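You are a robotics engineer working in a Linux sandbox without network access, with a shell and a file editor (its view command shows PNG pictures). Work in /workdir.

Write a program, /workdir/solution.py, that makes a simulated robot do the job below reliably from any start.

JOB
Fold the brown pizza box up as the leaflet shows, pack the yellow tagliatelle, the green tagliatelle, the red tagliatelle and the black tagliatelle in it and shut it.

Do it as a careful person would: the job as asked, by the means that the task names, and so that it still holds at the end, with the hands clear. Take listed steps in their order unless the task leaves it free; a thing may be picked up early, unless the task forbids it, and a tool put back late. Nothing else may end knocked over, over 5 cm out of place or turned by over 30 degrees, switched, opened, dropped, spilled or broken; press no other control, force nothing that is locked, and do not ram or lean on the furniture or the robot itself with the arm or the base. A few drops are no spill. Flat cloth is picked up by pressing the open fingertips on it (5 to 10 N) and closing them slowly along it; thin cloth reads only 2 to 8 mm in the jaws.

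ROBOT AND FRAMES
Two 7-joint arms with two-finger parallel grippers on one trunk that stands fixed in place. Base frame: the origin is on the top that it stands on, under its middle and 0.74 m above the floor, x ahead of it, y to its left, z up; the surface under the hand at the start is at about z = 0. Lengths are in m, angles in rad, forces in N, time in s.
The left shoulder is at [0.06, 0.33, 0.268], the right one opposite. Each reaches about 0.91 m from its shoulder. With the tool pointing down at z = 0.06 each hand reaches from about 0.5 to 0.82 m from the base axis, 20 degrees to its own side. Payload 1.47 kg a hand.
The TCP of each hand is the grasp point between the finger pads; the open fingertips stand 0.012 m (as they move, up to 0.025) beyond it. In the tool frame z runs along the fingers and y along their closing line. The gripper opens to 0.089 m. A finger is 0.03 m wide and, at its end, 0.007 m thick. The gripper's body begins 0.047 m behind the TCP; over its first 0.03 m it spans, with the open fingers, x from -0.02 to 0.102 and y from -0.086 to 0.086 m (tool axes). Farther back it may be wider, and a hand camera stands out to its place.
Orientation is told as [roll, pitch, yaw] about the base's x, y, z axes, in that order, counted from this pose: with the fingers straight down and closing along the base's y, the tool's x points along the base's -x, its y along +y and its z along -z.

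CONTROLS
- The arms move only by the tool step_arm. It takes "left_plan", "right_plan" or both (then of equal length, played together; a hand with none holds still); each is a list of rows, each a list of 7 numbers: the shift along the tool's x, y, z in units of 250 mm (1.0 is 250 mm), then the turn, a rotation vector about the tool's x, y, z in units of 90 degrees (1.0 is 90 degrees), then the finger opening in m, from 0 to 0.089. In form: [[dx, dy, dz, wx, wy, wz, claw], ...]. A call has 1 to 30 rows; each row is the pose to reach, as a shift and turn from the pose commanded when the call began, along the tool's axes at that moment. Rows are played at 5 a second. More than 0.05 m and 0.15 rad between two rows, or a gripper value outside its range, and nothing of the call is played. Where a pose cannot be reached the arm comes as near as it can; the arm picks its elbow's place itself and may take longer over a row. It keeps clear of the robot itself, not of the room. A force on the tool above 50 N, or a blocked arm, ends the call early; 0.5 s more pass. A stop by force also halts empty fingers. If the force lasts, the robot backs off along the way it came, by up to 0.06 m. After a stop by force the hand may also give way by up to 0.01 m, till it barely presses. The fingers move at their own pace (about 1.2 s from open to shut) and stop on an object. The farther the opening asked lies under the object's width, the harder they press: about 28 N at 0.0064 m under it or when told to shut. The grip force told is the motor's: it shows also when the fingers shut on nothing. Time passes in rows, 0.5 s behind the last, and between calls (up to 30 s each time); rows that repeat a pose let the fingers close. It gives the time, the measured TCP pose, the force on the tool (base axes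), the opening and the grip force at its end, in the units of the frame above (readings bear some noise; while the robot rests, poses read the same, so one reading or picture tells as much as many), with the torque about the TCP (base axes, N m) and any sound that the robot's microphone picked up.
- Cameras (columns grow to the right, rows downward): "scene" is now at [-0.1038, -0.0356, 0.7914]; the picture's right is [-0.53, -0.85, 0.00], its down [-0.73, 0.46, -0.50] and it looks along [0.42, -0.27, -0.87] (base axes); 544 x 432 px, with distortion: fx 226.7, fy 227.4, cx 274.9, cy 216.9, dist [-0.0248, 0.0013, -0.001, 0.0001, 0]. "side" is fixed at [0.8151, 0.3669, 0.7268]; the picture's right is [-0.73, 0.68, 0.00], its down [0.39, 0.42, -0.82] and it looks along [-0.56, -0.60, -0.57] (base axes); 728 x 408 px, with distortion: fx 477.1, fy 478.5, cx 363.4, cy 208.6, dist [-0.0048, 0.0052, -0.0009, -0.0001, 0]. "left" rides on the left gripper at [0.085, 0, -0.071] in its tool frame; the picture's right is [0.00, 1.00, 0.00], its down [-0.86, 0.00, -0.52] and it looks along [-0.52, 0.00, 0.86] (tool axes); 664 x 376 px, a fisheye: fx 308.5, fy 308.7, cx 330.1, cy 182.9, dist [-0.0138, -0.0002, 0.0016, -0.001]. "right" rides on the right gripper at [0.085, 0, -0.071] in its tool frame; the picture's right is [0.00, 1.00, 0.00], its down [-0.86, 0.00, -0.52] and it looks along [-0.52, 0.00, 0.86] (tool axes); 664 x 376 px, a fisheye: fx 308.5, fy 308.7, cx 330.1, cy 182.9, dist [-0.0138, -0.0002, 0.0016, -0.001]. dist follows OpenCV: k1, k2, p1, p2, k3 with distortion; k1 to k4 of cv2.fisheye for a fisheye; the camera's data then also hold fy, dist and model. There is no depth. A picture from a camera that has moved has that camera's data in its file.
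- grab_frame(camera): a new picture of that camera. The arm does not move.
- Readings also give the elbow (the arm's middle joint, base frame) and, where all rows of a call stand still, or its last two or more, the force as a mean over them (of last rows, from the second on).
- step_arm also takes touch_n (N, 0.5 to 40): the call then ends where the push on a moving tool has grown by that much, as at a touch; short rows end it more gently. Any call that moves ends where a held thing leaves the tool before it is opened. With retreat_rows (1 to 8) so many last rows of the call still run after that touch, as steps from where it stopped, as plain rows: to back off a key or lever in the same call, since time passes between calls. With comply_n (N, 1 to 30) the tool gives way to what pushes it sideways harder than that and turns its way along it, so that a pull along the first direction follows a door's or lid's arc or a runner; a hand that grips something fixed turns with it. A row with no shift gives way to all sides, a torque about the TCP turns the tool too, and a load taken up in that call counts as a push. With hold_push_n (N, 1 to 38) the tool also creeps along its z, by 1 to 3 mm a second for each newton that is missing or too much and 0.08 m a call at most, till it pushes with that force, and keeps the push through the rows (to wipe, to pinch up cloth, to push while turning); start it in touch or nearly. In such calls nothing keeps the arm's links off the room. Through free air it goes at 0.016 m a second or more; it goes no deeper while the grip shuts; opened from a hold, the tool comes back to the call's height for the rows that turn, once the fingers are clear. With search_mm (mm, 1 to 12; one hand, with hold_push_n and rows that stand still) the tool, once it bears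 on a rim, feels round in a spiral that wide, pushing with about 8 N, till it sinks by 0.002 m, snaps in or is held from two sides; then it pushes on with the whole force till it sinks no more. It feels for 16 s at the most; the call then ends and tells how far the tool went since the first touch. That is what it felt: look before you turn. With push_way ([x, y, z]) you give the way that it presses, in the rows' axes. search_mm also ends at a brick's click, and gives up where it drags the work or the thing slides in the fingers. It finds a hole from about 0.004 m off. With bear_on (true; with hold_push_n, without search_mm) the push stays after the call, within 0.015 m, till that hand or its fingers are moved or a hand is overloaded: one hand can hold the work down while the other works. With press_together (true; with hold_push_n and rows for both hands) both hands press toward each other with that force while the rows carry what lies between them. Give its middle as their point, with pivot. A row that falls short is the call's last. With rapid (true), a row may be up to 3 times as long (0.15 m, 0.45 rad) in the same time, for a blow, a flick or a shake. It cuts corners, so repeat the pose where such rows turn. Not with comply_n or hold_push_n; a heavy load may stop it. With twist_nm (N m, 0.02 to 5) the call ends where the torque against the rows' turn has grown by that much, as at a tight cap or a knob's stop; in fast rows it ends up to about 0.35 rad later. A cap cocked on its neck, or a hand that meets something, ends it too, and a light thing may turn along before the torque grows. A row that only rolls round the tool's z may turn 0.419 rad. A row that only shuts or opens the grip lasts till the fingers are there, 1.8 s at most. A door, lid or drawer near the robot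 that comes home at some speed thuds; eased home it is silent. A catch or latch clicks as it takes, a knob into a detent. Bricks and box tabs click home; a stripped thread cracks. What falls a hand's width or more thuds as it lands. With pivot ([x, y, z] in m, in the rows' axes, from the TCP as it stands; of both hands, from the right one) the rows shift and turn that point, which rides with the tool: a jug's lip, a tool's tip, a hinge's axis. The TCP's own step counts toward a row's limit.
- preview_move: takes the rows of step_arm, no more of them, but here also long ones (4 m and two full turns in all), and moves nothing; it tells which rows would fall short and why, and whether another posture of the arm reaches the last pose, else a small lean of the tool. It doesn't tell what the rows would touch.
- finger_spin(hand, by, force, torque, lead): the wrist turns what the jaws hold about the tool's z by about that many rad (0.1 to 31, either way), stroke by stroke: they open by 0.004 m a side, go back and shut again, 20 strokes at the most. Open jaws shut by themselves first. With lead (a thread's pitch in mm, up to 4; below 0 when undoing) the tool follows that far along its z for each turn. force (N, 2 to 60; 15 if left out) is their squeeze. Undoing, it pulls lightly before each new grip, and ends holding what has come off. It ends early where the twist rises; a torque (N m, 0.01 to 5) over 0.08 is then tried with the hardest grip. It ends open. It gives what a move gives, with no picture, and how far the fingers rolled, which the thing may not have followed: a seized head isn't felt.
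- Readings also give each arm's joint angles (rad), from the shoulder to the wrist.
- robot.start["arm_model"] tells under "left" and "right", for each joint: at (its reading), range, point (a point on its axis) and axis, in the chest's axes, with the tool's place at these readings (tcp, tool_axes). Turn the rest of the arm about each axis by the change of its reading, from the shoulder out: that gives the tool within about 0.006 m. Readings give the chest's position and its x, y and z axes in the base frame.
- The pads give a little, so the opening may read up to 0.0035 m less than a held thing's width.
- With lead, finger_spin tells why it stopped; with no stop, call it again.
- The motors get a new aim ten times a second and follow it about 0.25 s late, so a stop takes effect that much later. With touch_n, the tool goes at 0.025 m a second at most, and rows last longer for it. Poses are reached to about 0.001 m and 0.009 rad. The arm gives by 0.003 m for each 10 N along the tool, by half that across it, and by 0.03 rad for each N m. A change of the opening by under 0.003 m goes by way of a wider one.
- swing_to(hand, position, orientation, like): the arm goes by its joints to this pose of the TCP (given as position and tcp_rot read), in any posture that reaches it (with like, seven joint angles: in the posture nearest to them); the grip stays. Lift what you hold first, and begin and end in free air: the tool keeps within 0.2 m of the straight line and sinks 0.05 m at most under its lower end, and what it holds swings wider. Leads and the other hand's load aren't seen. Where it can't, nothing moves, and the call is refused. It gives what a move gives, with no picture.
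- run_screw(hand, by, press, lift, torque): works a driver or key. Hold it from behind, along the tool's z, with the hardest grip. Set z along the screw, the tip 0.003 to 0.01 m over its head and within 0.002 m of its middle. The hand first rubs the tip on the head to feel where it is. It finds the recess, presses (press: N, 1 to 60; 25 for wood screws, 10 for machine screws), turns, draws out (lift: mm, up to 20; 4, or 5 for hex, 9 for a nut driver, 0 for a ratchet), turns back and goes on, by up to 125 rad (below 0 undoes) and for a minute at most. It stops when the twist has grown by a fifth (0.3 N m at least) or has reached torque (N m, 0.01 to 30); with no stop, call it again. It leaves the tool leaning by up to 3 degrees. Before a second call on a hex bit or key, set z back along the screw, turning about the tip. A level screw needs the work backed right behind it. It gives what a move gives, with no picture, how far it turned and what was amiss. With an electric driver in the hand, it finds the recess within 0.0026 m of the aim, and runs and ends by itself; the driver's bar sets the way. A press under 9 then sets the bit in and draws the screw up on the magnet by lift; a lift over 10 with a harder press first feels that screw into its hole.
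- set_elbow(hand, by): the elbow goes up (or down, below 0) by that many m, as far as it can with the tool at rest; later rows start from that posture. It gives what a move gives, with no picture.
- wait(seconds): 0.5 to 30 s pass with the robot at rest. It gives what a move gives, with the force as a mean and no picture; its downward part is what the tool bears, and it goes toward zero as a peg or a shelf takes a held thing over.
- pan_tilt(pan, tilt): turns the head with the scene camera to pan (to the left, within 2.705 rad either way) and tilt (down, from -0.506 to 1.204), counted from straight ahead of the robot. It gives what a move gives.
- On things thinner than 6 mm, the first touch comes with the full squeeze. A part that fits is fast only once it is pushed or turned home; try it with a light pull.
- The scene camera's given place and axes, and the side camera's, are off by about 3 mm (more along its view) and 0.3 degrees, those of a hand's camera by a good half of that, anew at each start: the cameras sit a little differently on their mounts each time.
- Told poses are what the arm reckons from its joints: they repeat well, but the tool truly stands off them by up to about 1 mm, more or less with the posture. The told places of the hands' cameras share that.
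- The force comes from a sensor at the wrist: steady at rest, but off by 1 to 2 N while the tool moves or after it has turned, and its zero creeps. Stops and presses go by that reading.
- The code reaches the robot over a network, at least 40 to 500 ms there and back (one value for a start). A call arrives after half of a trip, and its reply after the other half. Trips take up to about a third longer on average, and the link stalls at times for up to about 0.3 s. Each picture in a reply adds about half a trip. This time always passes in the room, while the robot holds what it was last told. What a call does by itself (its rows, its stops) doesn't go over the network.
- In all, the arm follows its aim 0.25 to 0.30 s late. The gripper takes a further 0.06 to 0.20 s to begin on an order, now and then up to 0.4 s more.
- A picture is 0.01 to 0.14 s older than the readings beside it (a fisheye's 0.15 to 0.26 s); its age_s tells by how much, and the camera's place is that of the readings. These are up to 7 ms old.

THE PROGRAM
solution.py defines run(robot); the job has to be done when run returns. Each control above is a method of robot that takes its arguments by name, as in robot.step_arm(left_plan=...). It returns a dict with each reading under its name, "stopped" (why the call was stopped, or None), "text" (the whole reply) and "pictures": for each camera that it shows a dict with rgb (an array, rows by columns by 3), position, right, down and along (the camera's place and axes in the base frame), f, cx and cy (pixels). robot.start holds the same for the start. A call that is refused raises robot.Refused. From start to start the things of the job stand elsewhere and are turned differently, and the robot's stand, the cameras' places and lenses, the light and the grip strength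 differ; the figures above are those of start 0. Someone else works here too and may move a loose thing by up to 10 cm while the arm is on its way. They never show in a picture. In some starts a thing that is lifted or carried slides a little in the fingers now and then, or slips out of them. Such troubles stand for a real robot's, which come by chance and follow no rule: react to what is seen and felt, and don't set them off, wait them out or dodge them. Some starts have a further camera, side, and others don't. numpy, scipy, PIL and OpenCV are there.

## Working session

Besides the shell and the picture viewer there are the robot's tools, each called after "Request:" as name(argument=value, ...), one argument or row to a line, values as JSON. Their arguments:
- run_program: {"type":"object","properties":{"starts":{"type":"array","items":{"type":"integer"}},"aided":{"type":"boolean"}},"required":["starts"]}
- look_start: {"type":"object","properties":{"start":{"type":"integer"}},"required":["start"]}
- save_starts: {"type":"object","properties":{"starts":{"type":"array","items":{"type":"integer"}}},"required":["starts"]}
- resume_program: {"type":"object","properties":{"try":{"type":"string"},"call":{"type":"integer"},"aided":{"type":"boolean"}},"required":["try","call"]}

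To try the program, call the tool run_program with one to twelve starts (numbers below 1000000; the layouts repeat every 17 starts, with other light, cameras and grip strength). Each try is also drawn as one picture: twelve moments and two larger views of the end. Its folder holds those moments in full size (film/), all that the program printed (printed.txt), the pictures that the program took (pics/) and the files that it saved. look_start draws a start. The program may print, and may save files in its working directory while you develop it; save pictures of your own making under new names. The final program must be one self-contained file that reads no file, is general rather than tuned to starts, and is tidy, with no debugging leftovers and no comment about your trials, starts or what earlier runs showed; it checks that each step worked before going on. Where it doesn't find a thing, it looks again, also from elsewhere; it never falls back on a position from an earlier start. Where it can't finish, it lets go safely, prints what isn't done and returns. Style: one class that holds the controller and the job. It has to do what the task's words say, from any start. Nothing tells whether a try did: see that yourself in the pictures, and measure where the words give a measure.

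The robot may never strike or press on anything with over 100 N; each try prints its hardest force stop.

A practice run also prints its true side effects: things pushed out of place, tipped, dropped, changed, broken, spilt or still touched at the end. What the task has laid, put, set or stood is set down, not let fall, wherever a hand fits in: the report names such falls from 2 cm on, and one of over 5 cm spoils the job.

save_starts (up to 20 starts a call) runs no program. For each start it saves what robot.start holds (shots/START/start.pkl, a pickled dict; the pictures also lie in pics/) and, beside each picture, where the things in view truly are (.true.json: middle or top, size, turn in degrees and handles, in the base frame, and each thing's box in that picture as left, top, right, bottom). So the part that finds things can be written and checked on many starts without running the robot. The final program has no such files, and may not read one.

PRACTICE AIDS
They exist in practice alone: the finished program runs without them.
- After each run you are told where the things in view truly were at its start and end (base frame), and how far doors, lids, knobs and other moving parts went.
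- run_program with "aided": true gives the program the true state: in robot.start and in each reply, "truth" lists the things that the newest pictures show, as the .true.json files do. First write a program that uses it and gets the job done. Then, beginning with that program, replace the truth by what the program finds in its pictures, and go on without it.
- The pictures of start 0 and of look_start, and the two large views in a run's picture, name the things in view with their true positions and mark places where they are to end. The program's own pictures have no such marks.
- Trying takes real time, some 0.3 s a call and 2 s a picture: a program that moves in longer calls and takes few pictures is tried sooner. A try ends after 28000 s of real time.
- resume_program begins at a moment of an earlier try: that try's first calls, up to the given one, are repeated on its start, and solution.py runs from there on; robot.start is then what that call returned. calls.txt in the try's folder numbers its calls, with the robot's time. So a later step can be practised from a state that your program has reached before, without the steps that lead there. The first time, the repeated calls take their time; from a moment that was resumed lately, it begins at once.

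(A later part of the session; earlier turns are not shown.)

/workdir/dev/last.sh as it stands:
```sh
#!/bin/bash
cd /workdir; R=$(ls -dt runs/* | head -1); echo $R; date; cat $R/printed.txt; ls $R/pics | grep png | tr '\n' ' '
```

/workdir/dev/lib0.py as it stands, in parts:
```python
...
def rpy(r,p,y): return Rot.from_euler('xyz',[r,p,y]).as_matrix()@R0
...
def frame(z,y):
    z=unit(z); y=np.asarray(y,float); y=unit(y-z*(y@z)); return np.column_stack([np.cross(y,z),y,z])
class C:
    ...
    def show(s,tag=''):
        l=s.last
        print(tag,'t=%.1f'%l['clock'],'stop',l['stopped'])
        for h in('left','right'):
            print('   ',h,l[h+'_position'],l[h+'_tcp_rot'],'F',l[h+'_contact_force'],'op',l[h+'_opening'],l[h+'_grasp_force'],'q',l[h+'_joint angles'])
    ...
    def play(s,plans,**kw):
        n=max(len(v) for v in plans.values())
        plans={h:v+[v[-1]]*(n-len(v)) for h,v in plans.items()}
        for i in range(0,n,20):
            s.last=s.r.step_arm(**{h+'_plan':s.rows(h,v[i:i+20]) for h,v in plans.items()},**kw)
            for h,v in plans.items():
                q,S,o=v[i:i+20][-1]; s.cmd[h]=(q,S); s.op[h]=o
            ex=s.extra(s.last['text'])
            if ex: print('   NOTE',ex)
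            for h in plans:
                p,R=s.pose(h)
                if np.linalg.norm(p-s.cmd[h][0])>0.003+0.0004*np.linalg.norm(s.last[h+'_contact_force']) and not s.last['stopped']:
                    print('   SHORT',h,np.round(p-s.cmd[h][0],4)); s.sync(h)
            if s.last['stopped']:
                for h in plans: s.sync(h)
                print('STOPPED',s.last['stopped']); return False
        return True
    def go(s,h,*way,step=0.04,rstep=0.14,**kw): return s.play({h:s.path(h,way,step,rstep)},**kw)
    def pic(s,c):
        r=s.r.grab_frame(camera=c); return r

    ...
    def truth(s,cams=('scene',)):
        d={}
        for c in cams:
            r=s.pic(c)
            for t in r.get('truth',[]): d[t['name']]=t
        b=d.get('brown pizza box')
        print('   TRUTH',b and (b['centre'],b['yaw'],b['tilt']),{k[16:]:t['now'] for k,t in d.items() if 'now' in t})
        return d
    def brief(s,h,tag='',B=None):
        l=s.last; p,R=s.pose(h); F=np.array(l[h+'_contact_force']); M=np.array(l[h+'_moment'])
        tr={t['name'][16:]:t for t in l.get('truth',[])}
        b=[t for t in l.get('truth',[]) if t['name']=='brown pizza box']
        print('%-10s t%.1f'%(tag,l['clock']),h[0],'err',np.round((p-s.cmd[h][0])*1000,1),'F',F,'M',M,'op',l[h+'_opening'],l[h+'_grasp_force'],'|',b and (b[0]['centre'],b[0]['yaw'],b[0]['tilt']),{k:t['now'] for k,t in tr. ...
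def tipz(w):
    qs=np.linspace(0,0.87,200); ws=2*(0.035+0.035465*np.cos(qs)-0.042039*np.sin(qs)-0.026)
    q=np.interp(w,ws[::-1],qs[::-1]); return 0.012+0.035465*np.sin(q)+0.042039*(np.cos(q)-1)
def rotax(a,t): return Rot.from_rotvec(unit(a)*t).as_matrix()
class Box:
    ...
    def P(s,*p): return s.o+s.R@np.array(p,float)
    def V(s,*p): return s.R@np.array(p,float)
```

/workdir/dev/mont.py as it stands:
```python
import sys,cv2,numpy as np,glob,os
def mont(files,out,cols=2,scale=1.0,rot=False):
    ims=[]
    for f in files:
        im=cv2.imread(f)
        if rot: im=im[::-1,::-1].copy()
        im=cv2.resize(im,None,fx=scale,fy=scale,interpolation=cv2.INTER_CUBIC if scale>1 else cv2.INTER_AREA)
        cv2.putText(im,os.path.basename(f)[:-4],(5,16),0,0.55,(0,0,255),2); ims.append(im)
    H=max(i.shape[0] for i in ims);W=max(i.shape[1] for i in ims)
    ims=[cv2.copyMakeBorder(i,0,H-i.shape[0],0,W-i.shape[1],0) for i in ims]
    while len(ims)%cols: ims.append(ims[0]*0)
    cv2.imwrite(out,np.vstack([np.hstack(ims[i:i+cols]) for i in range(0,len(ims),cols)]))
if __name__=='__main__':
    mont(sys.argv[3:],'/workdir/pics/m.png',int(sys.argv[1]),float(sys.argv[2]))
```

```bash
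cd /workdir; cat > dev/e3.py <<'EOF'
def run(robot):
    c=C(robot); B=Box(robot.start['truth']); h='left'
    c.go('right',([0.3,-0.6,0.3],rpy(0,0,0.8)),([0.27,-0.42,0.2],rpy(0,0,1.57)),([0.24,-0.36,0.06],rpy(0,-0.5,1.7)))
    out=B.V(1,0,0); ax=np.cross(out,[0,0,1.])   # turning about ax lifts the flap
    def pose(d,z,w,phi,wc=None):
        R=rotax(ax,phi)@frame([0,0,-1],-out)
        return (B.P(0.0916-d,0,z)-R@np.array([0,w/2,tipz(w)]),R,wc or w)
    p0=-0.035
    q=pose(0.006,0.05,0.066,p0)
    c.go(h,([0.3,-0.1,0.23],rpy(0,0,0.8),0.066),(q[0]+[0,0,0.08],q[1],0.066),pose(0.012,0.008,0.066,p0)); c.brief(h,'above')
    c.go(h,pose(0.012,-0.007,0.066,p0),step=0.004); c.brief(h,'down')
    c.go(h,pose(0.012,-0.007,0.062,p0,0.054),(None,),(None,)); c.brief(h,'close')
    c.go(h,pose(0.012,-0.007,0.060,p0,0.050),(None,),(None,)); c.brief(h,'close')
    c.truth(['right','left'])
    for phi in(0.03,0.1,0.2,0.3):
        c.go(h,pose(0.011,-0.007,0.058,phi,0.050),step=0.003,rstep=0.03); c.pic('right'); c.brief(h,'phi%.2f'%phi)
    c.last=robot.wait(seconds=0.5); c.brief(h,'wait')
    c.truth(['left','scene'])
    c.go(h,pose(0.011,-0.003,0.064,0.3),(None,),(None,)); c.brief(h,'open')
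    c.truth(['right'])
EOF
python3 - <<'EOF'
s=open('/workdir/dev/lib0.py').read()
s=s.replace("r=s.r.grab_frame(camera=c); return r","r=s.r.grab_frame(camera=c); s.last['truth']=r.get('truth',[]); return r")
s=s.replace("0.003+0.0004*np","0.003+0.0007*np")
open('/workdir/dev/lib0.py','w').write(s)
EOF
cat dev/lib0.py dev/e3.py > solution.py
```

```text
(no output)
```

Request:
run_program(
  starts=[2],
  aided=true,
)

```text
start 2: the program ran to its end; ended at 25 s after 20 calls; force stops 0; side effects: tasting box is still touched; picture: runs/006_start2/film.png
truly, at the start (base frame, m): brown pizza box middle [0.11, -0.165, 0.002], turned 2.0 degrees; yellow tagliatelle middle [0.391, -0.491, 0.014], turned 91.0 degrees; brown pizza box inside top [0.11, -0.163, 0.003], turned 2.0 degrees; green tagliatelle middle [0.557, -0.528, 0.014], turned 1.0 degrees; red tagliatelle middle [0.14, -0.466, 0.026], turned 175.0 degrees; black tagliatelle middle [0.147, -0.554, 0.026], turned -145.0 degrees; leaflet middle [0.51, -0.165, 0.133], turned -94.0 degrees; brown pizza box right back ear middle [0.224, -0.038, 0.002], turned to 0.0 degrees (shut 90.0, open 0.0); brown pizza box right side middle [0.228, -0.161, 0.002], turned to 0.0 degrees (shut 90.0, open 0.0); pasta board middle [0.093, -0.514, 0.006], turned -85.0 degrees; brown pizza box right lid wing middle [0.21, 0.083, 0.002], turned to 0.0 degrees (shut 90.0, open 0.0); brown pizza box right front ear middle [0.232, -0.283, 0.002], turned to -0.0 degrees (shut 90.0, open 0.0); brown pizza box back wall middle [0.106, -0.041, 0.002], turned to -0.0 degrees (shut 90.0, open 0.0); crumb tray middle [0.37, -0.62, 0.01], turned -3.0 degrees; brown pizza box lid middle [0.102, 0.077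, 0.002], turned to 0.0 degrees (shut 90.0, open 0.0)
truly, at the end (base frame, m): brown pizza box middle [0.104, -0.165, 0.002], turned 1.0 degrees; yellow tagliatelle middle [0.391, -0.491, 0.014], turned 91.0 degrees; brown pizza box inside top [0.104, -0.164, 0.003], turned 1.0 degrees; green tagliatelle middle [0.557, -0.528, 0.014], turned 1.0 degrees; red tagliatelle middle [0.14, -0.466, 0.026], turned 175.0 degrees; black tagliatelle middle [0.147, -0.554, 0.026], turned -145.0 degrees; brown pizza box right side middle [0.222, -0.162, 0.003], turned to 3.9 degrees (shut 90.0, open 0.0); brown pizza box right front ear middle [0.225, -0.285, 0.003], turned to 0.0 degrees (shut 90.0, open 0.0); brown pizza box right back ear middle [0.218, -0.04, 0.003], turned to 0.0 degrees (shut 90.0, open 0.0); brown pizza box inner wall middle [0.108, -0.348, 0.002], turned to -0.0 degrees (shut 90.0, open 0.0); brown pizza box wall top middle [0.107, -0.319, 0.002], turned to -0.0 degrees (shut 90.0, open 0.0); brown pizza box front wall middle [0.107, -0.289, 0.002], turned to 0.1 degrees (shut 90.0, open 0.0); brown pizza box back wall middle [0.101, -0.042, 0.002], turned to 0.0 degrees (shut 90.0, open 0.0); pasta board middle [0.093, -0.514, 0.006], turned -85.0 degrees; brown pizza box left side middle [-0.015, -0.168, 0.002], turned to 0.0 degrees (shut 90.0, open 0.0); brown pizza box right lid wing middle [0.205, 0.082, 0.002], turned to 0.0 degrees (shut 90.0, open 0.0)
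truly, parts that move: brown pizza box right back ear turns from 90 (shut) to 0 (open) degrees: 0 at the start, 0 to 0 on the way, 0 at the end; brown pizza box right side turns from 90 (shut) to 0 (open) degrees: 0 at the start, 0 to 17.8 on the way, 3.9 at the end; brown pizza box right lid wing turns from 90 (shut) to 0 (open) degrees: 0 at the start, 0 to 0 on the way, 0 at the end; brown pizza box right front ear turns from 90 (shut) to 0 (open) degrees: -0 at the start, -0 to -0 on the way, 0 at the end; brown pizza box back wall turns from 90 (shut) to 0 (open) degrees: -0 at the start, -0 to 0.1 on the way, 0 at the end; brown pizza box lid turns from 90 (shut) to 0 (open) degrees: 0 at the start, 0 to 0 on the way, 0 at the end; brown pizza box inner wall turns from 90 (shut) to 0 (open) degrees: -0 at the start, -0 to -0 on the way, -0 at the end; brown pizza box wall top turns from 90 (shut) to 0 (open) degrees: -0 at the start, -0 to -0 on the way, -0 at the end
above      t8.1 l err [-0.3 -0.5 -0.2] F [-0.4 -0.2 -0.8] M [-0.07 -0.04  0.01] op 0.0659 0.1 | ([0.11, -0.165, 0.002], 2.0, 0) {}
down       t10.3 l err [ 1.  -1.1  8.5] F [-1.7  6.7 16.2] M [ 0.11  0.12 -0.01] op 0.0693 6.4 | ([0.11, -0.166, 0.002], 2.0, 0) {}
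close      t11.8 l err [ 4.5 -2.1  9.7] F [ 2.1  6.5 18.4] M [ 0.12  0.28 -0.08] op 0.0605 14.6 | ([0.111, -0.166, 0.002], 2.0, 0) {}
close      t13.4 l err [ 6.5 -3.7 10.7] F [ 5.6  3.1 17.4] M [0.11 0.4  0.03] op 0.0527 11.8 | ([0.108, -0.167, 0.002], 1.0, 0) {}
   TRUTH ([0.108, -0.167, 0.002], 1.0, 0) {'right side': 0.1, 'right front ear': 0.0, 'right back ear': 0.0, 'inner wall': -0.0, 'wall top': -0.0, 'front wall': 0.1, 'back wall': 0.1, 'left side': 0.0, 'right lid wing': 0.0}
phi0.03    t15.7 l err [ 5.5 -3.8 10.3] F [ 4.6  2.8 15.8] M [0.04 0.39 0.11] op 0.0527 10.8 | ([0.107, -0.167, 0.002], 1.0, 0) {'right side': 3.8}
phi0.10    t17.4 l err [ 4.8 -3.9 10.4] F [ 4.2  2.1 15.9] M [ 0.06  0.4  -0.16] op 0.0527 10.5 | ([0.107, -0.167, 0.002], 1.0, 0) {'right side': 8.0}
phi0.20    t19.2 l err [ 4.7 -4.1 10.1] F [ 4.2  1.7 15. ] M [ 0.02  0.43 -0.13] op 0.0531 10.4 | ([0.107, -0.167, 0.002], 1.0, 0) {'right side': 13.5}
phi0.30    t21.1 l err [ 4.4 -4.1  8.4] F [ 4.6 -0.3 12.7] M [-0.08  0.22 -0.04] op 0.0536 11.5 | ([0.105, -0.168, 0.002], 1.0, 0) {'right side': 17.8}
wait       t22.6 l err [ 3.9 -4.   8.5] F [ 4.2 -0.3 11.9] M [-0.06  0.25 -0.02] op 0.0531 10.5 | ([0.105, -0.168, 0.002], 1.0, 0) {'right side': 17.8}
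   TRUTH ([0.105, -0.168, 0.002], 1.0, 0) {'right side': 17.8, 'right front ear': 0.0, 'right back ear': 0.0, 'inner wall': -0.0, 'wall top': -0.0, 'front wall': 0.1, 'back wall': 0.0, 'left side': 0.0, 'right lid wing': 0.0}
open       t24.6 l err [-0.3 -1.4  2. ] F [-1.1 -1.3  2.3] M [-0.11 -0.03  0.02] op 0.0651 0.3 | ([0.104, -0.165, 0.002], 1.0, 0) {'right side': 3.9}
   TRUTH ([0.104, -0.165, 0.002], 1.0, 0) {'right side': 3.9, 'right front ear': 0.0, 'right back ear': 0.0, 'inner wall': -0.0, 'wall top': -0.0, 'front wall': 0.1, 'back wall': 0.0, 'left side': 0.0, 'right lid wing': 0.0}
```

```bash
cd /workdir; dev/last.sh; R=$(ls -dt runs/* | head -1); python3 dev/mont.py 3 0.8 $(ls $R/pics/*right.png | tail -n +2) $(ls $R/pics/*left.png | tail -n +2)
```

```text
runs/006_start2
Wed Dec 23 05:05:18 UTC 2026
above      t8.1 l err [-0.3 -0.5 -0.2] F [-0.4 -0.2 -0.8] M [-0.07 -0.04  0.01] op 0.0659 0.1 | ([0.11, -0.165, 0.002], 2.0, 0) {}
down       t10.3 l err [ 1.  -1.1  8.5] F [-1.7  6.7 16.2] M [ 0.11  0.12 -0.01] op 0.0693 6.4 | ([0.11, -0.166, 0.002], 2.0, 0) {}
close      t11.8 l err [ 4.5 -2.1  9.7] F [ 2.1  6.5 18.4] M [ 0.12  0.28 -0.08] op 0.0605 14.6 | ([0.111, -0.166, 0.002], 2.0, 0) {}
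close      t13.4 l err [ 6.5 -3.7 10.7] F [ 5.6  3.1 17.4] M [0.11 0.4  0.03] op 0.0527 11.8 | ([0.108, -0.167, 0.002], 1.0, 0) {}
   TRUTH ([0.108, -0.167, 0.002], 1.0, 0) {'right side': 0.1, 'right front ear': 0.0, 'right back ear': 0.0, 'inner wall': -0.0, 'wall top': -0.0, 'front wall': 0.1, 'back wall': 0.1, 'left side': 0.0, 'right lid wing': 0.0}
phi0.03    t15.7 l err [ 5.5 -3.8 10.3] F [ 4.6  2.8 15.8] M [0.04 0.39 0.11] op 0.0527 10.8 | ([0.107, -0.167, 0.002], 1.0, 0) {'right side': 3.8}
phi0.10    t17.4 l err [ 4.8 -3.9 10.4] F [ 4.2  2.1 15.9] M [ 0.06  0.4  -0.16] op 0.0527 10.5 | ([0.107, -0.167, 0.002], 1.0, 0) {'right side': 8.0}
phi0.20    t19.2 l err [ 4.7 -4.1 10.1] F [ 4.2  1.7 15. ] M [ 0.02  0.43 -0.13] op 0.0531 10.4 | ([0.107, -0.167, 0.002], 1.0, 0) {'right side': 13.5}
phi0.30    t21.1 l err [ 4.4 -4.1  8.4] F [ 4.6 -0.3 12.7] M [-0.08  0.22 -0.04] op 0.0536 11.5 | ([0.105, -0.168, 0.002], 1.0, 0) {'right side': 17.8}
wait       t22.6 l err [ 3.9 -4.   8.5] F [ 4.2 -0.3 11.9] M [-0.06  0.25 -0.02] op 0.0531 10.5 | ([0.105, -0.168, 0.002], 1.0, 0) {'right side': 17.8}
   TRUTH ([0.105, -0.168, 0.002], 1.0, 0) {'right side': 17.8, 'right front ear': 0.0, 'right back ear': 0.0, 'inner wall': -0.0, 'wall top': -0.0, 'front wall': 0.1, 'back wall': 0.0, 'left side': 0.0, 'right lid wing': 0.0}
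open       t24.6 l err [-0.3 -1.4  2. ] F [-1.1 -1.3  2.3] M [-0.11 -0.03  0.02] op 0.0651 0.3 | ([0.104, -0.165, 0.002], 1.0, 0) {'right side': 3.9}
   TRUTH ([0.104, -0.165, 0.002], 1.0, 0) {'right side': 3.9, 'right front ear': 0.0, 'right back ear': 0.0, 'inner wall': -0.0, 'wall top': -0.0, 'front wall': 0.1, 'back wall': 0.0, 'left side': 0.0, 'right lid wing': 0.0}
000_left.png 000_right.png 000_scene.png 000_side.png 008_right.png 009_left.png 011_right.png 013_right.png 016_right.png 018_right.png 020_left.png 021_scene.png 023_right.png 
```

View /workdir/pics/m.png

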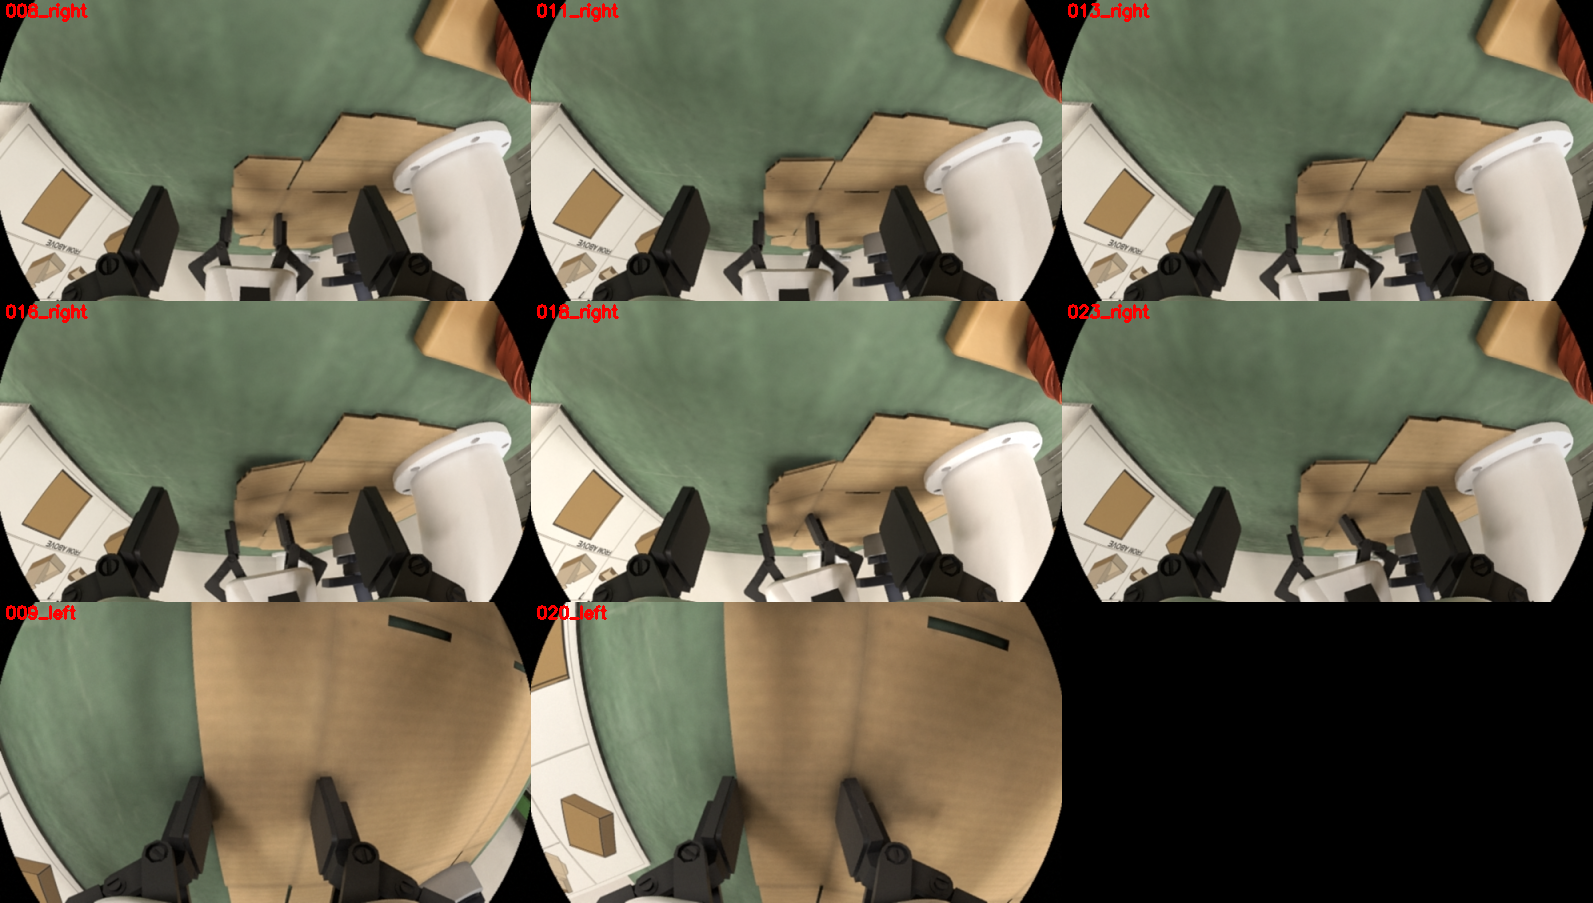

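```bash
cd /workdir; cat > dev/e3.py <<'EOF'
def run(robot):
    c=C(robot); B=Box(robot.start['truth']); h='left'
    c.go('right',([0.3,-0.6,0.3],rpy(0,0,0.8)),([0.27,-0.42,0.2],rpy(0,0,1.57)),([0.22,-0.38,0.10],rpy(0,-0.75,1.6)))
    out=B.V(1,0,0); ax=np.cross(out,[0,0,1.])   # turning about ax lifts the flap
    def pose(d,z,w,phi,wc=None):
        R=rotax(ax,phi)@frame([0,0,-1],-out)
        t=0.006 if phi>0 else 0
        return (B.P(0.0916-d-t,0,z)-R@np.array([0,w/2+t,tipz(w)]),R,w if wc is None else wc)
    def obs(tag): c.pic('right'); c.brief(h,tag)
    p0=-0.03
    q=pose(0.006,0.05,0.066,p0)
    c.go(h,([0.3,-0.1,0.23],rpy(0,0,0.8),0.074),(q[0]+[0,0,0.08],q[1],0.074),pose(0.017,0.008,0.074,p0)); c.brief(h,'above')
    c.go(h,pose(0.017,-0.007,0.074,p0),step=0.004); c.brief(h,'down')
    c.go(h,pose(0.016,-0.007,0.069,p0,0.062),(None,),(None,)); c.brief(h,'close')
    c.go(h,pose(0.015,-0.007,0.067,0.2,0.062),pose(0.015,-0.007,0.066,0.45,0.058),pose(0.014,-0.007,0.063,0.7,0.054),rstep=0.06); obs('stroke1')
    c.go(h,pose(0.014,-0.001,0.07,0.7),(None,)); obs('open')
    c.go(h,pose(0.012,-0.001,0.07,0.0)); obs('back')
    c.go(h,pose(0.010,-0.003,0.055,0.0,0.05),(None,)); obs('close')
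    c.go(h,pose(0.008,-0.003,0.045,0.0,0.04),(None,)); obs('close')
    c.go(h,pose(0.006,-0.003,0.042,0.4,0.036),(None,)); obs('roll')
    c.go(h,pose(0.006,-0.001,0.05,0.4),pose(0.006,-0.001,0.05,0.0)); obs('back')
    for w in(0.03,0.015,0.0):
        c.go(h,pose(0.003,-0.001,max(w,0.003),0.0,w),(None,),step=0.003); obs('close')
    c.go(h,pose(0.009,0.004,0.04,0.0),(None,)); obs('open')
    for phi in(0.3,0.6):
        c.go(h,pose(0.002,0.004,0.003,0.0,0),(None,),(None,))
        R=rotax(ax,phi)@frame([0,0,-1],-out)
        c.go(h,(B.P(0.0916,0,0.0015)-R@np.array([0,0,tipz(0.003)+0.006]),R,0),(None,),rstep=0.08); obs('over%.1f'%phi)
        c.go(h,(None,None,0.05),(None,),pose(0.025,0.008,0.05,0)); obs('open')
    c.last=robot.wait(seconds=10); obs('wait')
    c.pic('left')
EOF
cat dev/lib0.py dev/e3.py > solution.py
```

```text
(no output)
```

Request:
run_program(
  starts=[2],
  aided=true,
)

```text
start 2: the program ran to its end; ended at 60 s after 39 calls; force stops 0; side effects: none; picture: runs/007_start2/film.png
truly, at the start (base frame, m): brown pizza box middle [0.11, -0.165, 0.002], turned 2.0 degrees; yellow tagliatelle middle [0.391, -0.491, 0.014], turned 91.0 degrees; brown pizza box inside top [0.11, -0.163, 0.003], turned 2.0 degrees; green tagliatelle middle [0.557, -0.528, 0.014], turned 1.0 degrees; red tagliatelle middle [0.14, -0.466, 0.026], turned 175.0 degrees; black tagliatelle middle [0.147, -0.554, 0.026], turned -145.0 degrees; leaflet middle [0.51, -0.165, 0.133], turned -94.0 degrees; brown pizza box right back ear middle [0.224, -0.038, 0.002], turned to 0.0 degrees (shut 90.0, open 0.0); brown pizza box right side middle [0.228, -0.161, 0.002], turned to 0.0 degrees (shut 90.0, open 0.0); pasta board middle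 [0.093, -0.514, 0.006], turned -85.0 degrees; brown pizza box right lid wing middle [0.21, 0.083, 0.002], turned to 0.0 degrees (shut 90.0, open 0.0); brown pizza box right front ear middle [0.232, -0.283, 0.002], turned to -0.0 degrees (shut 90.0, open 0.0); brown pizza box back wall middle [0.106, -0.041, 0.002], turned to -0.0 degrees (shut 90.0, open 0.0); crumb tray middle [0.37, -0.62, 0.01], turned -3.0 degrees; brown pizza box lid middle [0.102, 0.077, 0.002], turned to 0.0 degrees (shut 90.0, open 0.0)
truly, at the end (base frame, m): brown pizza box middle [0.069, -0.151, 0.002], turned -6.0 degrees; yellow tagliatelle middle [0.391, -0.491, 0.014], turned 91.0 degrees; brown pizza box inside top [0.069, -0.15, 0.003], turned -6.0 degrees; green tagliatelle middle [0.557, -0.528, 0.014], turned 1.0 degrees; red tagliatelle middle [0.14, -0.466, 0.026], turned 175.0 degrees; black tagliatelle middle [0.147, -0.554, 0.026], turned -145.0 degrees; brown pizza box right side middle [0.186, -0.163, 0.003], turned to 3.6 degrees (shut 90.0, open 0.0); brown pizza box right back ear middle [0.198, -0.041, 0.003], turned to 0.1 degrees (shut 90.0, open 0.0); brown pizza box right front ear middle [0.174, -0.285, 0.003], turned to 0.1 degrees (shut 90.0, open 0.0); brown pizza box back wall middle [0.081, -0.029, 0.002], turned to 0.0 degrees (shut 90.0, open 0.0); brown pizza box front wall middle [0.057, -0.274, 0.002], turned to 0.0 degrees (shut 90.0, open 0.0); brown pizza box inner wall middle [0.051, -0.333, 0.002], turned to -0.0 degrees (shut 90.0, open 0.0); brown pizza box wall top middle [0.054, -0.304, 0.002], turned to -0.0 degrees (shut 90.0, open 0.0); pasta board middle [0.093, -0.514, 0.006], turned -85.0 degrees; brown pizza box right lid wing middle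 [0.2, 0.082, 0.002], turned to 0.2 degrees (shut 90.0, open 0.0); brown pizza box left side middle [-0.049, -0.14, 0.002], turned to 0.1 degrees (shut 90.0, open 0.0)
truly, parts that move: brown pizza box right back ear turns from 90 (shut) to 0 (open) degrees: 0 at the start, 0 to 0.1 on the way, 0.1 at the end; brown pizza box right side turns from 90 (shut) to 0 (open) degrees: 0 at the start, 0 to 4 on the way, 3.6 at the end; brown pizza box right lid wing turns from 90 (shut) to 0 (open) degrees: 0 at the start, 0 to 0.2 on the way, 0.2 at the end; brown pizza box right front ear turns from 90 (shut) to 0 (open) degrees: -0 at the start, -0 to 0.1 on the way, 0.1 at the end; brown pizza box back wall turns from 90 (shut) to 0 (open) degrees: -0 at the start, -0 to -0 on the way, 0 at the end; brown pizza box lid turns from 90 (shut) to 0 (open) degrees: 0 at the start, 0 to 0 on the way, 0 at the end; brown pizza box inner wall turns from 90 (shut) to 0 (open) degrees: -0 at the start, -0 to -0 on the way, -0 at the end; brown pizza box wall top turns from 90 (shut) to 0 (open) degrees: -0 at the start, -0 to -0 on the way, -0 at the end
4  1.   1.6] M [-0.02  0.03 -0.03] op 0.0567 0.1 | ([0.112, -0.167, 0.002], 2.0, 0) {'right side': 4.0}
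open       t16.9 l err [ 0.1 -0.7  1.2] F [-1.   0.2  2.4] M [-0.03  0.01 -0.01] op 0.0699 0.0 | ([0.112, -0.166, 0.002], 2.0, 0) {'right side': 4.0}
back       t19.0 l err [ 0.5 -0.8  2.9] F [-0.8  2.   5.8] M [-0.15 -0.02 -0.07] op 0.0708 1.1 | ([0.115, -0.167, 0.002], 2.0, 0) {}
close      t20.5 l err [ 1.6 -2.1  6.5] F [ 0.2  2.7 11.2] M [-0.03  0.04 -0.05] op 0.0508 4.6 | ([0.116, -0.167, 0.002], 2.0, 0) {}
close      t22.2 l err [-0.4 -3.3  7.1] F [-3.3  1.5 13.3] M [ 0.05  0.1  -0.01] op 0.0323 4.4 | ([0.116, -0.167, 0.002], 2.0, 0) {}
   NOTE ['stopped in row 3 (left hand): the held thing left the tool; the commanded pose is now the measured one']
STOPPED stopped in row 3 (left hand): the held thing left the tool; the commanded pose is now the measured one
roll       t23.8 l err [0. 0. 0.] F [-1.4 -0.4  1.8] M [-0.08 -0.21  0.01] op 0.0349 0.1 | ([0.114, -0.168, 0.002], 2.0, 0) {'right side': 3.8}
back       t26.4 l err [3.9 0.9 3.8] F [-1.2  2.6  9.8] M [ 0.   -0.02 -0.03] op 0.0481 1.7 | ([0.118, -0.165, 0.002], 3.0, 0) {}
close      t28.3 l err [ 4.9 -0.2  4.1] F [1.4 2.  9.6] M [ 0.    0.   -0.05] op 0.0296 2.5 | ([0.117, -0.165, 0.002], 3.0, 0) {}
close      t30.8 l err [ 4.9 -0.7  3.9] F [ 1.4 -0.2  7.5] M [-0.13 -0.13  0.01] op 0.0137 0.1 | ([0.117, -0.165, 0.002], 3.0, 0) {}
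close      t32.6 l err [ 5.8 -0.4  3.8] F [ 2.2 -0.1  7. ] M [-0.04 -0.15 -0.04] op 0.0 14.5 | ([0.11, -0.164, 0.002], 2.0, 0) {'right side': 1.6}
open       t34.1 l err [ 2.5  1.8 -0.8] F [-1.4  0.7  1.6] M [-0.11 -0.09 -0.01] op 0.0399 0.0 | ([0.122, -0.166, 0.002], 3.0, 0) {'right side': 1.6}
   SHORT left [ 0.0034  0.0015 -0.0004]
over0.3    t37.5 l err [-1.1 -0.5 -0.3] F [-0.5 -0.2 -0.4] M [-0.05 -0.07  0.  ] op 0.0 16.9 | ([0.103, -0.162, 0.002], 1.0, 0) {'right side': 3.6}
open       t40.4 l err [-0.8 -0.3  0.2] F [-0.7  0.  -0.4] M [-0.08 -0.08 -0.02] op 0.05 0.0 | ([0.097, -0.161, 0.002], 0.0, 0) {'right side': 3.6}
over0.6    t45.4 l err [-0.1 -0.4 -0. ] F [-0.5  0.3  0.5] M [-0.06 -0.04 -0.01] op 0.0 16.8 | ([0.082, -0.157, 0.002], -2.0, 0) {'right side': 3.2}
open       t48.8 l err [-0.1 -0.5 -0.5] F [-0.1 -0.2 -0.3] M [-0.06 -0.01  0.  ] op 0.0496 0.0 | ([0.069, -0.151, 0.002], -6.0, 0) {'right side': 3.6}
wait       t59.8 l err [-0.5 -0.7 -0.3] F [-0.3  0.1 -0.5] M [-0.09 -0.03 -0.02] op 0.0496 0.0 | ([0.069, -0.151, 0.002], -6.0, 0) {'right side': 3.6}
```

```bash
cd /workdir; dev/last.sh; R=$(ls -dt runs/* | head -1); python3 dev/mont.py 4 0.7 $(ls $R/pics/*right.png | tail -n +2)
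```

```text
runs/007_start2
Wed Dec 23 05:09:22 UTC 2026
above      t8.5 l err [-0.   0.3  0. ] F [-0.6  0.1 -0.3] M [-0.11 -0.07  0.  ] op 0.0739 0.1 | ([0.11, -0.165, 0.002], 2.0, 0) {}
down       t10.6 l err [ 1.  -1.4  8. ] F [-1.4  6.2 15.4] M [ 0.07  0.1  -0.01] op 0.0777 7.3 | ([0.111, -0.166, 0.002], 2.0, 0) {}
close      t12.6 l err [ 4.8 -3.1 10.4] F [ 2.3  3.4 16.7] M [0.07 0.2  0.12] op 0.0645 9.5 | ([0.113, -0.167, 0.002], 2.0, 0) {}
   NOTE ['stopped in row 9 (left hand): the held thing left the tool; the commanded pose is now the measured one']
STOPPED stopped in row 9 (left hand): the held thing left the tool; the commanded pose is now the measured one
stroke1    t15.1 l err [0. 0. 0.] F [-0.4  1.   1.6] M [-0.02  0.03 -0.03] op 0.0567 0.1 | ([0.112, -0.167, 0.002], 2.0, 0) {'right side': 4.0}
open       t16.9 l err [ 0.1 -0.7  1.2] F [-1.   0.2  2.4] M [-0.03  0.01 -0.01] op 0.0699 0.0 | ([0.112, -0.166, 0.002], 2.0, 0) {'right side': 4.0}
back       t19.0 l err [ 0.5 -0.8  2.9] F [-0.8  2.   5.8] M [-0.15 -0.02 -0.07] op 0.0708 1.1 | ([0.115, -0.167, 0.002], 2.0, 0) {}
close      t20.5 l err [ 1.6 -2.1  6.5] F [ 0.2  2.7 11.2] M [-0.03  0.04 -0.05] op 0.0508 4.6 | ([0.116, -0.167, 0.002], 2.0, 0) {}
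close      t22.2 l err [-0.4 -3.3  7.1] F [-3.3  1.5 13.3] M [ 0.05  0.1  -0.01] op 0.0323 4.4 | ([0.116, -0.167, 0.002], 2.0, 0) {}
   NOTE ['stopped in row 3 (left hand): the held thing left the tool; the commanded pose is now the measured one']
STOPPED stopped in row 3 (left hand): the held thing left the tool; the commanded pose is now the measured one
roll       t23.8 l err [0. 0. 0.] F [-1.4 -0.4  1.8] M [-0.08 -0.21  0.01] op 0.0349 0.1 | ([0.114, -0.168, 0.002], 2.0, 0) {'right side': 3.8}
back       t26.4 l err [3.9 0.9 3.8] F [-1.2  2.6  9.8] M [ 0.   -0.02 -0.03] op 0.0481 1.7 | ([0.118, -0.165, 0.002], 3.0, 0) {}
close      t28.3 l err [ 4.9 -0.2  4.1] F [1.4 2.  9.6] M [ 0.    0.   -0.05] op 0.0296 2.5 | ([0.117, -0.165, 0.002], 3.0, 0) {}
close      t30.8 l err [ 4.9 -0.7  3.9] F [ 1.4 -0.2  7.5] M [-0.13 -0.13  0.01] op 0.0137 0.1 | ([0.117, -0.165, 0.002], 3.0, 0) {}
close      t32.6 l err [ 5.8 -0.4  3.8] F [ 2.2 -0.1  7. ] M [-0.04 -0.15 -0.04] op 0.0 14.5 | ([0.11, -0.164, 0.002], 2.0, 0) {'right side': 1.6}
open       t34.1 l err [ 2.5  1.8 -0.8] F [-1.4  0.7  1.6] M [-0.11 -0.09 -0.01] op 0.0399 0.0 | ([0.122, -0.166, 0.002], 3.0, 0) {'right side': 1.6}
   SHORT left [ 0.0034  0.0015 -0.0004]
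over0.3    t37.5 l err [-1.1 -0.5 -0.3] F [-0.5 -0.2 -0.4] M [-0.05 -0.07  0.  ] op 0.0 16.9 | ([0.103, -0.162, 0.002], 1.0, 0) {'right side': 3.6}
open       t40.4 l err [-0.8 -0.3  0.2] F [-0.7  0.  -0.4] M [-0.08 -0.08 -0.02] op 0.05 0.0 | ([0.097, -0.161, 0.002], 0.0, 0) {'right side': 3.6}
over0.6    t45.4 l err [-0.1 -0.4 -0. ] F [-0.5  0.3  0.5] M [-0.06 -0.04 -0.01] op 0.0 16.8 | ([0.082, -0.157, 0.002], -2.0, 0) {'right side': 3.2}
open       t48.8 l err [-0.1 -0.5 -0.5] F [-0.1 -0.2 -0.3] M [-0.06 -0.01  0.  ] op 0.0496 0.0 | ([0.069, -0.151, 0.002], -6.0, 0) {'right side': 3.6}
wait       t59.8 l err [-0.5 -0.7 -0.3] F [-0.3  0.1 -0.5] M [-0.09 -0.03 -0.02] op 0.0496 0.0 | ([0.069, -0.151, 0.002], -6.0, 0) {'right side': 3.6}
000_left.png 000_right.png 000_scene.png 000_side.png 008_right.png 010_right.png 012_right.png 015_right.png 017_right.png 019_right.png 022_right.png 024_right.png 026_right.png 029_right.png 031_right.png 034_right.png 037_right.png 041_right.png 043_right.png 046_right.png 047_left.png 
```

View /workdir/pics/m.png

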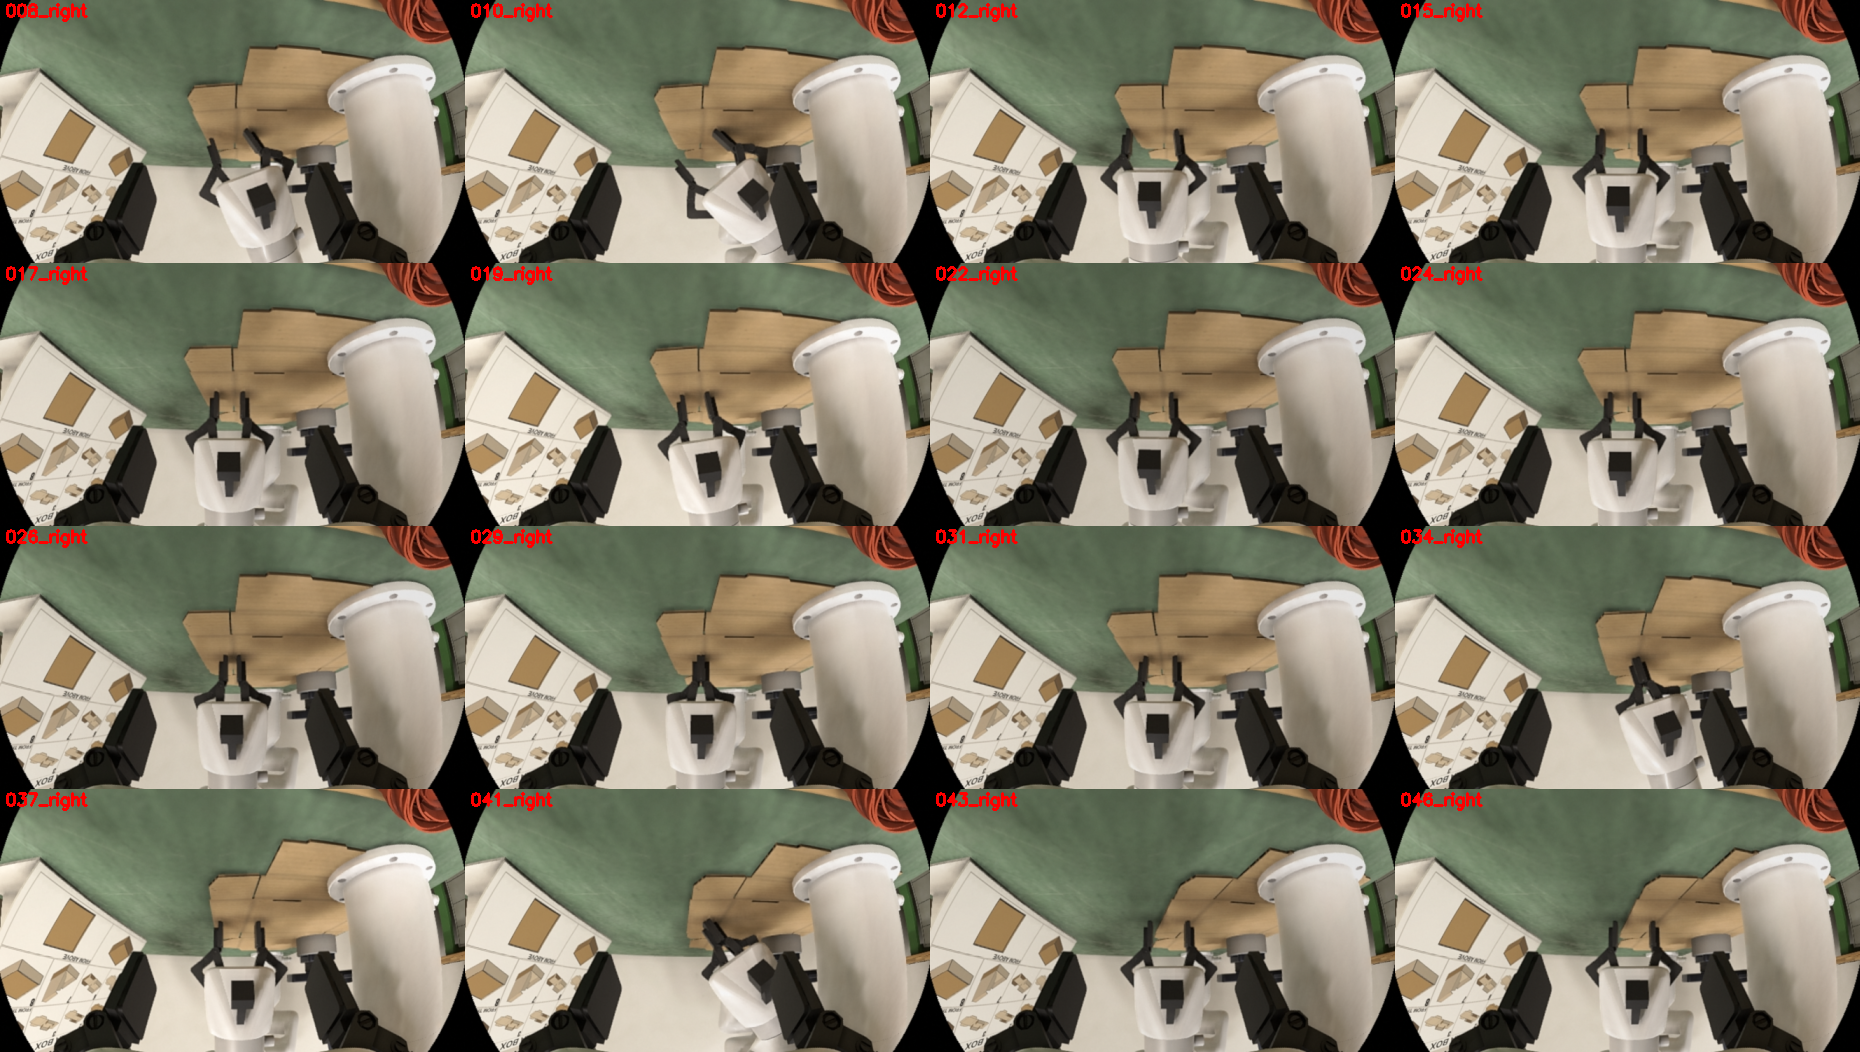

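```bash
cd /workdir; cat > dev/e4.py <<'EOF'
def run(robot):
    c=C(robot); B=Box(robot.start['truth']); h='right'
    RL=rotax([1,0,0],-0.25)@rpy(0,0,0)
    def tipL(z): return (B.P(-0.02,0.06,z)-RL@[0,0,0.0242],RL,0.0)
    c.go('left',([0.2,-0.08,0.23],rpy(0,0,0),0.0),tipL(0.06),tipL(0.01)); c.go('left',tipL(-0.006),step=0.004); c.brief('left','hold')
    out=B.V(1,0,0); ax=np.cross(out,[0,0,1.]); L=0.053; w=0.0888
    R=rotax(ax,-0.12)@frame([0,0,-1],-out)
    def pose(x,z,wc=w): return (B.P(0.0916+x,-0.03,z)-R@np.array([0,-w/2,tipz(w)]),R,wc)
    def obs(tag):
        c.last=robot.wait(seconds=0.5); c.pic('left'); c.brief(h,tag)
    c.go('right',([0.3,-0.6,0.3],rpy(0,0,0.8)),([0.27,-0.35,0.2],rpy(0,0,1.57)),pose(L+0.006,0.08),pose(L+0.006,0.01)); c.show()
    c.go(h,pose(L+0.006,0.0005),step=0.004); obs('down')
    c.go(h,pose(L-0.003,0.0005),step=0.003); obs('push')
    def arc(t,pre,low): t=np.radians(t); return pose((L-pre)*np.cos(t),max(0.0005,(L-pre)*np.sin(t)-low))
    c.go(h,*[arc(t,0.003,0) for t in(3,6,9,12,15)]); obs('15')
    c.go(h,*[arc(t,0.003,0) for t in(20,25,30)]); obs('30')
    c.go(h,*[arc(t,0.003,0.003) for t in(35,40,45)]); obs('45')
    c.go(h,*[arc(t,0.003,0.008) for t in(50,55,60)]); obs('60')
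    c.go(h,pose(0.05,0.02),step=0.01); obs('release')
    c.go(h,pose(0.035,0.02),pose(0.002,0.035),step=0.005); obs('90')
    c.go(h,pose(0.05,0.02),step=0.01); obs('release')
    c.go(h,pose(0.035,0.02),pose(0.002,0.04),pose(-0.02,0.035),step=0.005); obs('120')
    c.go(h,pose(0.0,0.04),pose(0.04,0.03),step=0.01); obs('release')
    c.last=robot.wait(seconds=15); obs('wait')
    c.pic('right'); c.pic('scene')
EOF
cat dev/lib0.py dev/e4.py > solution.py
```

```text
(no output)
```

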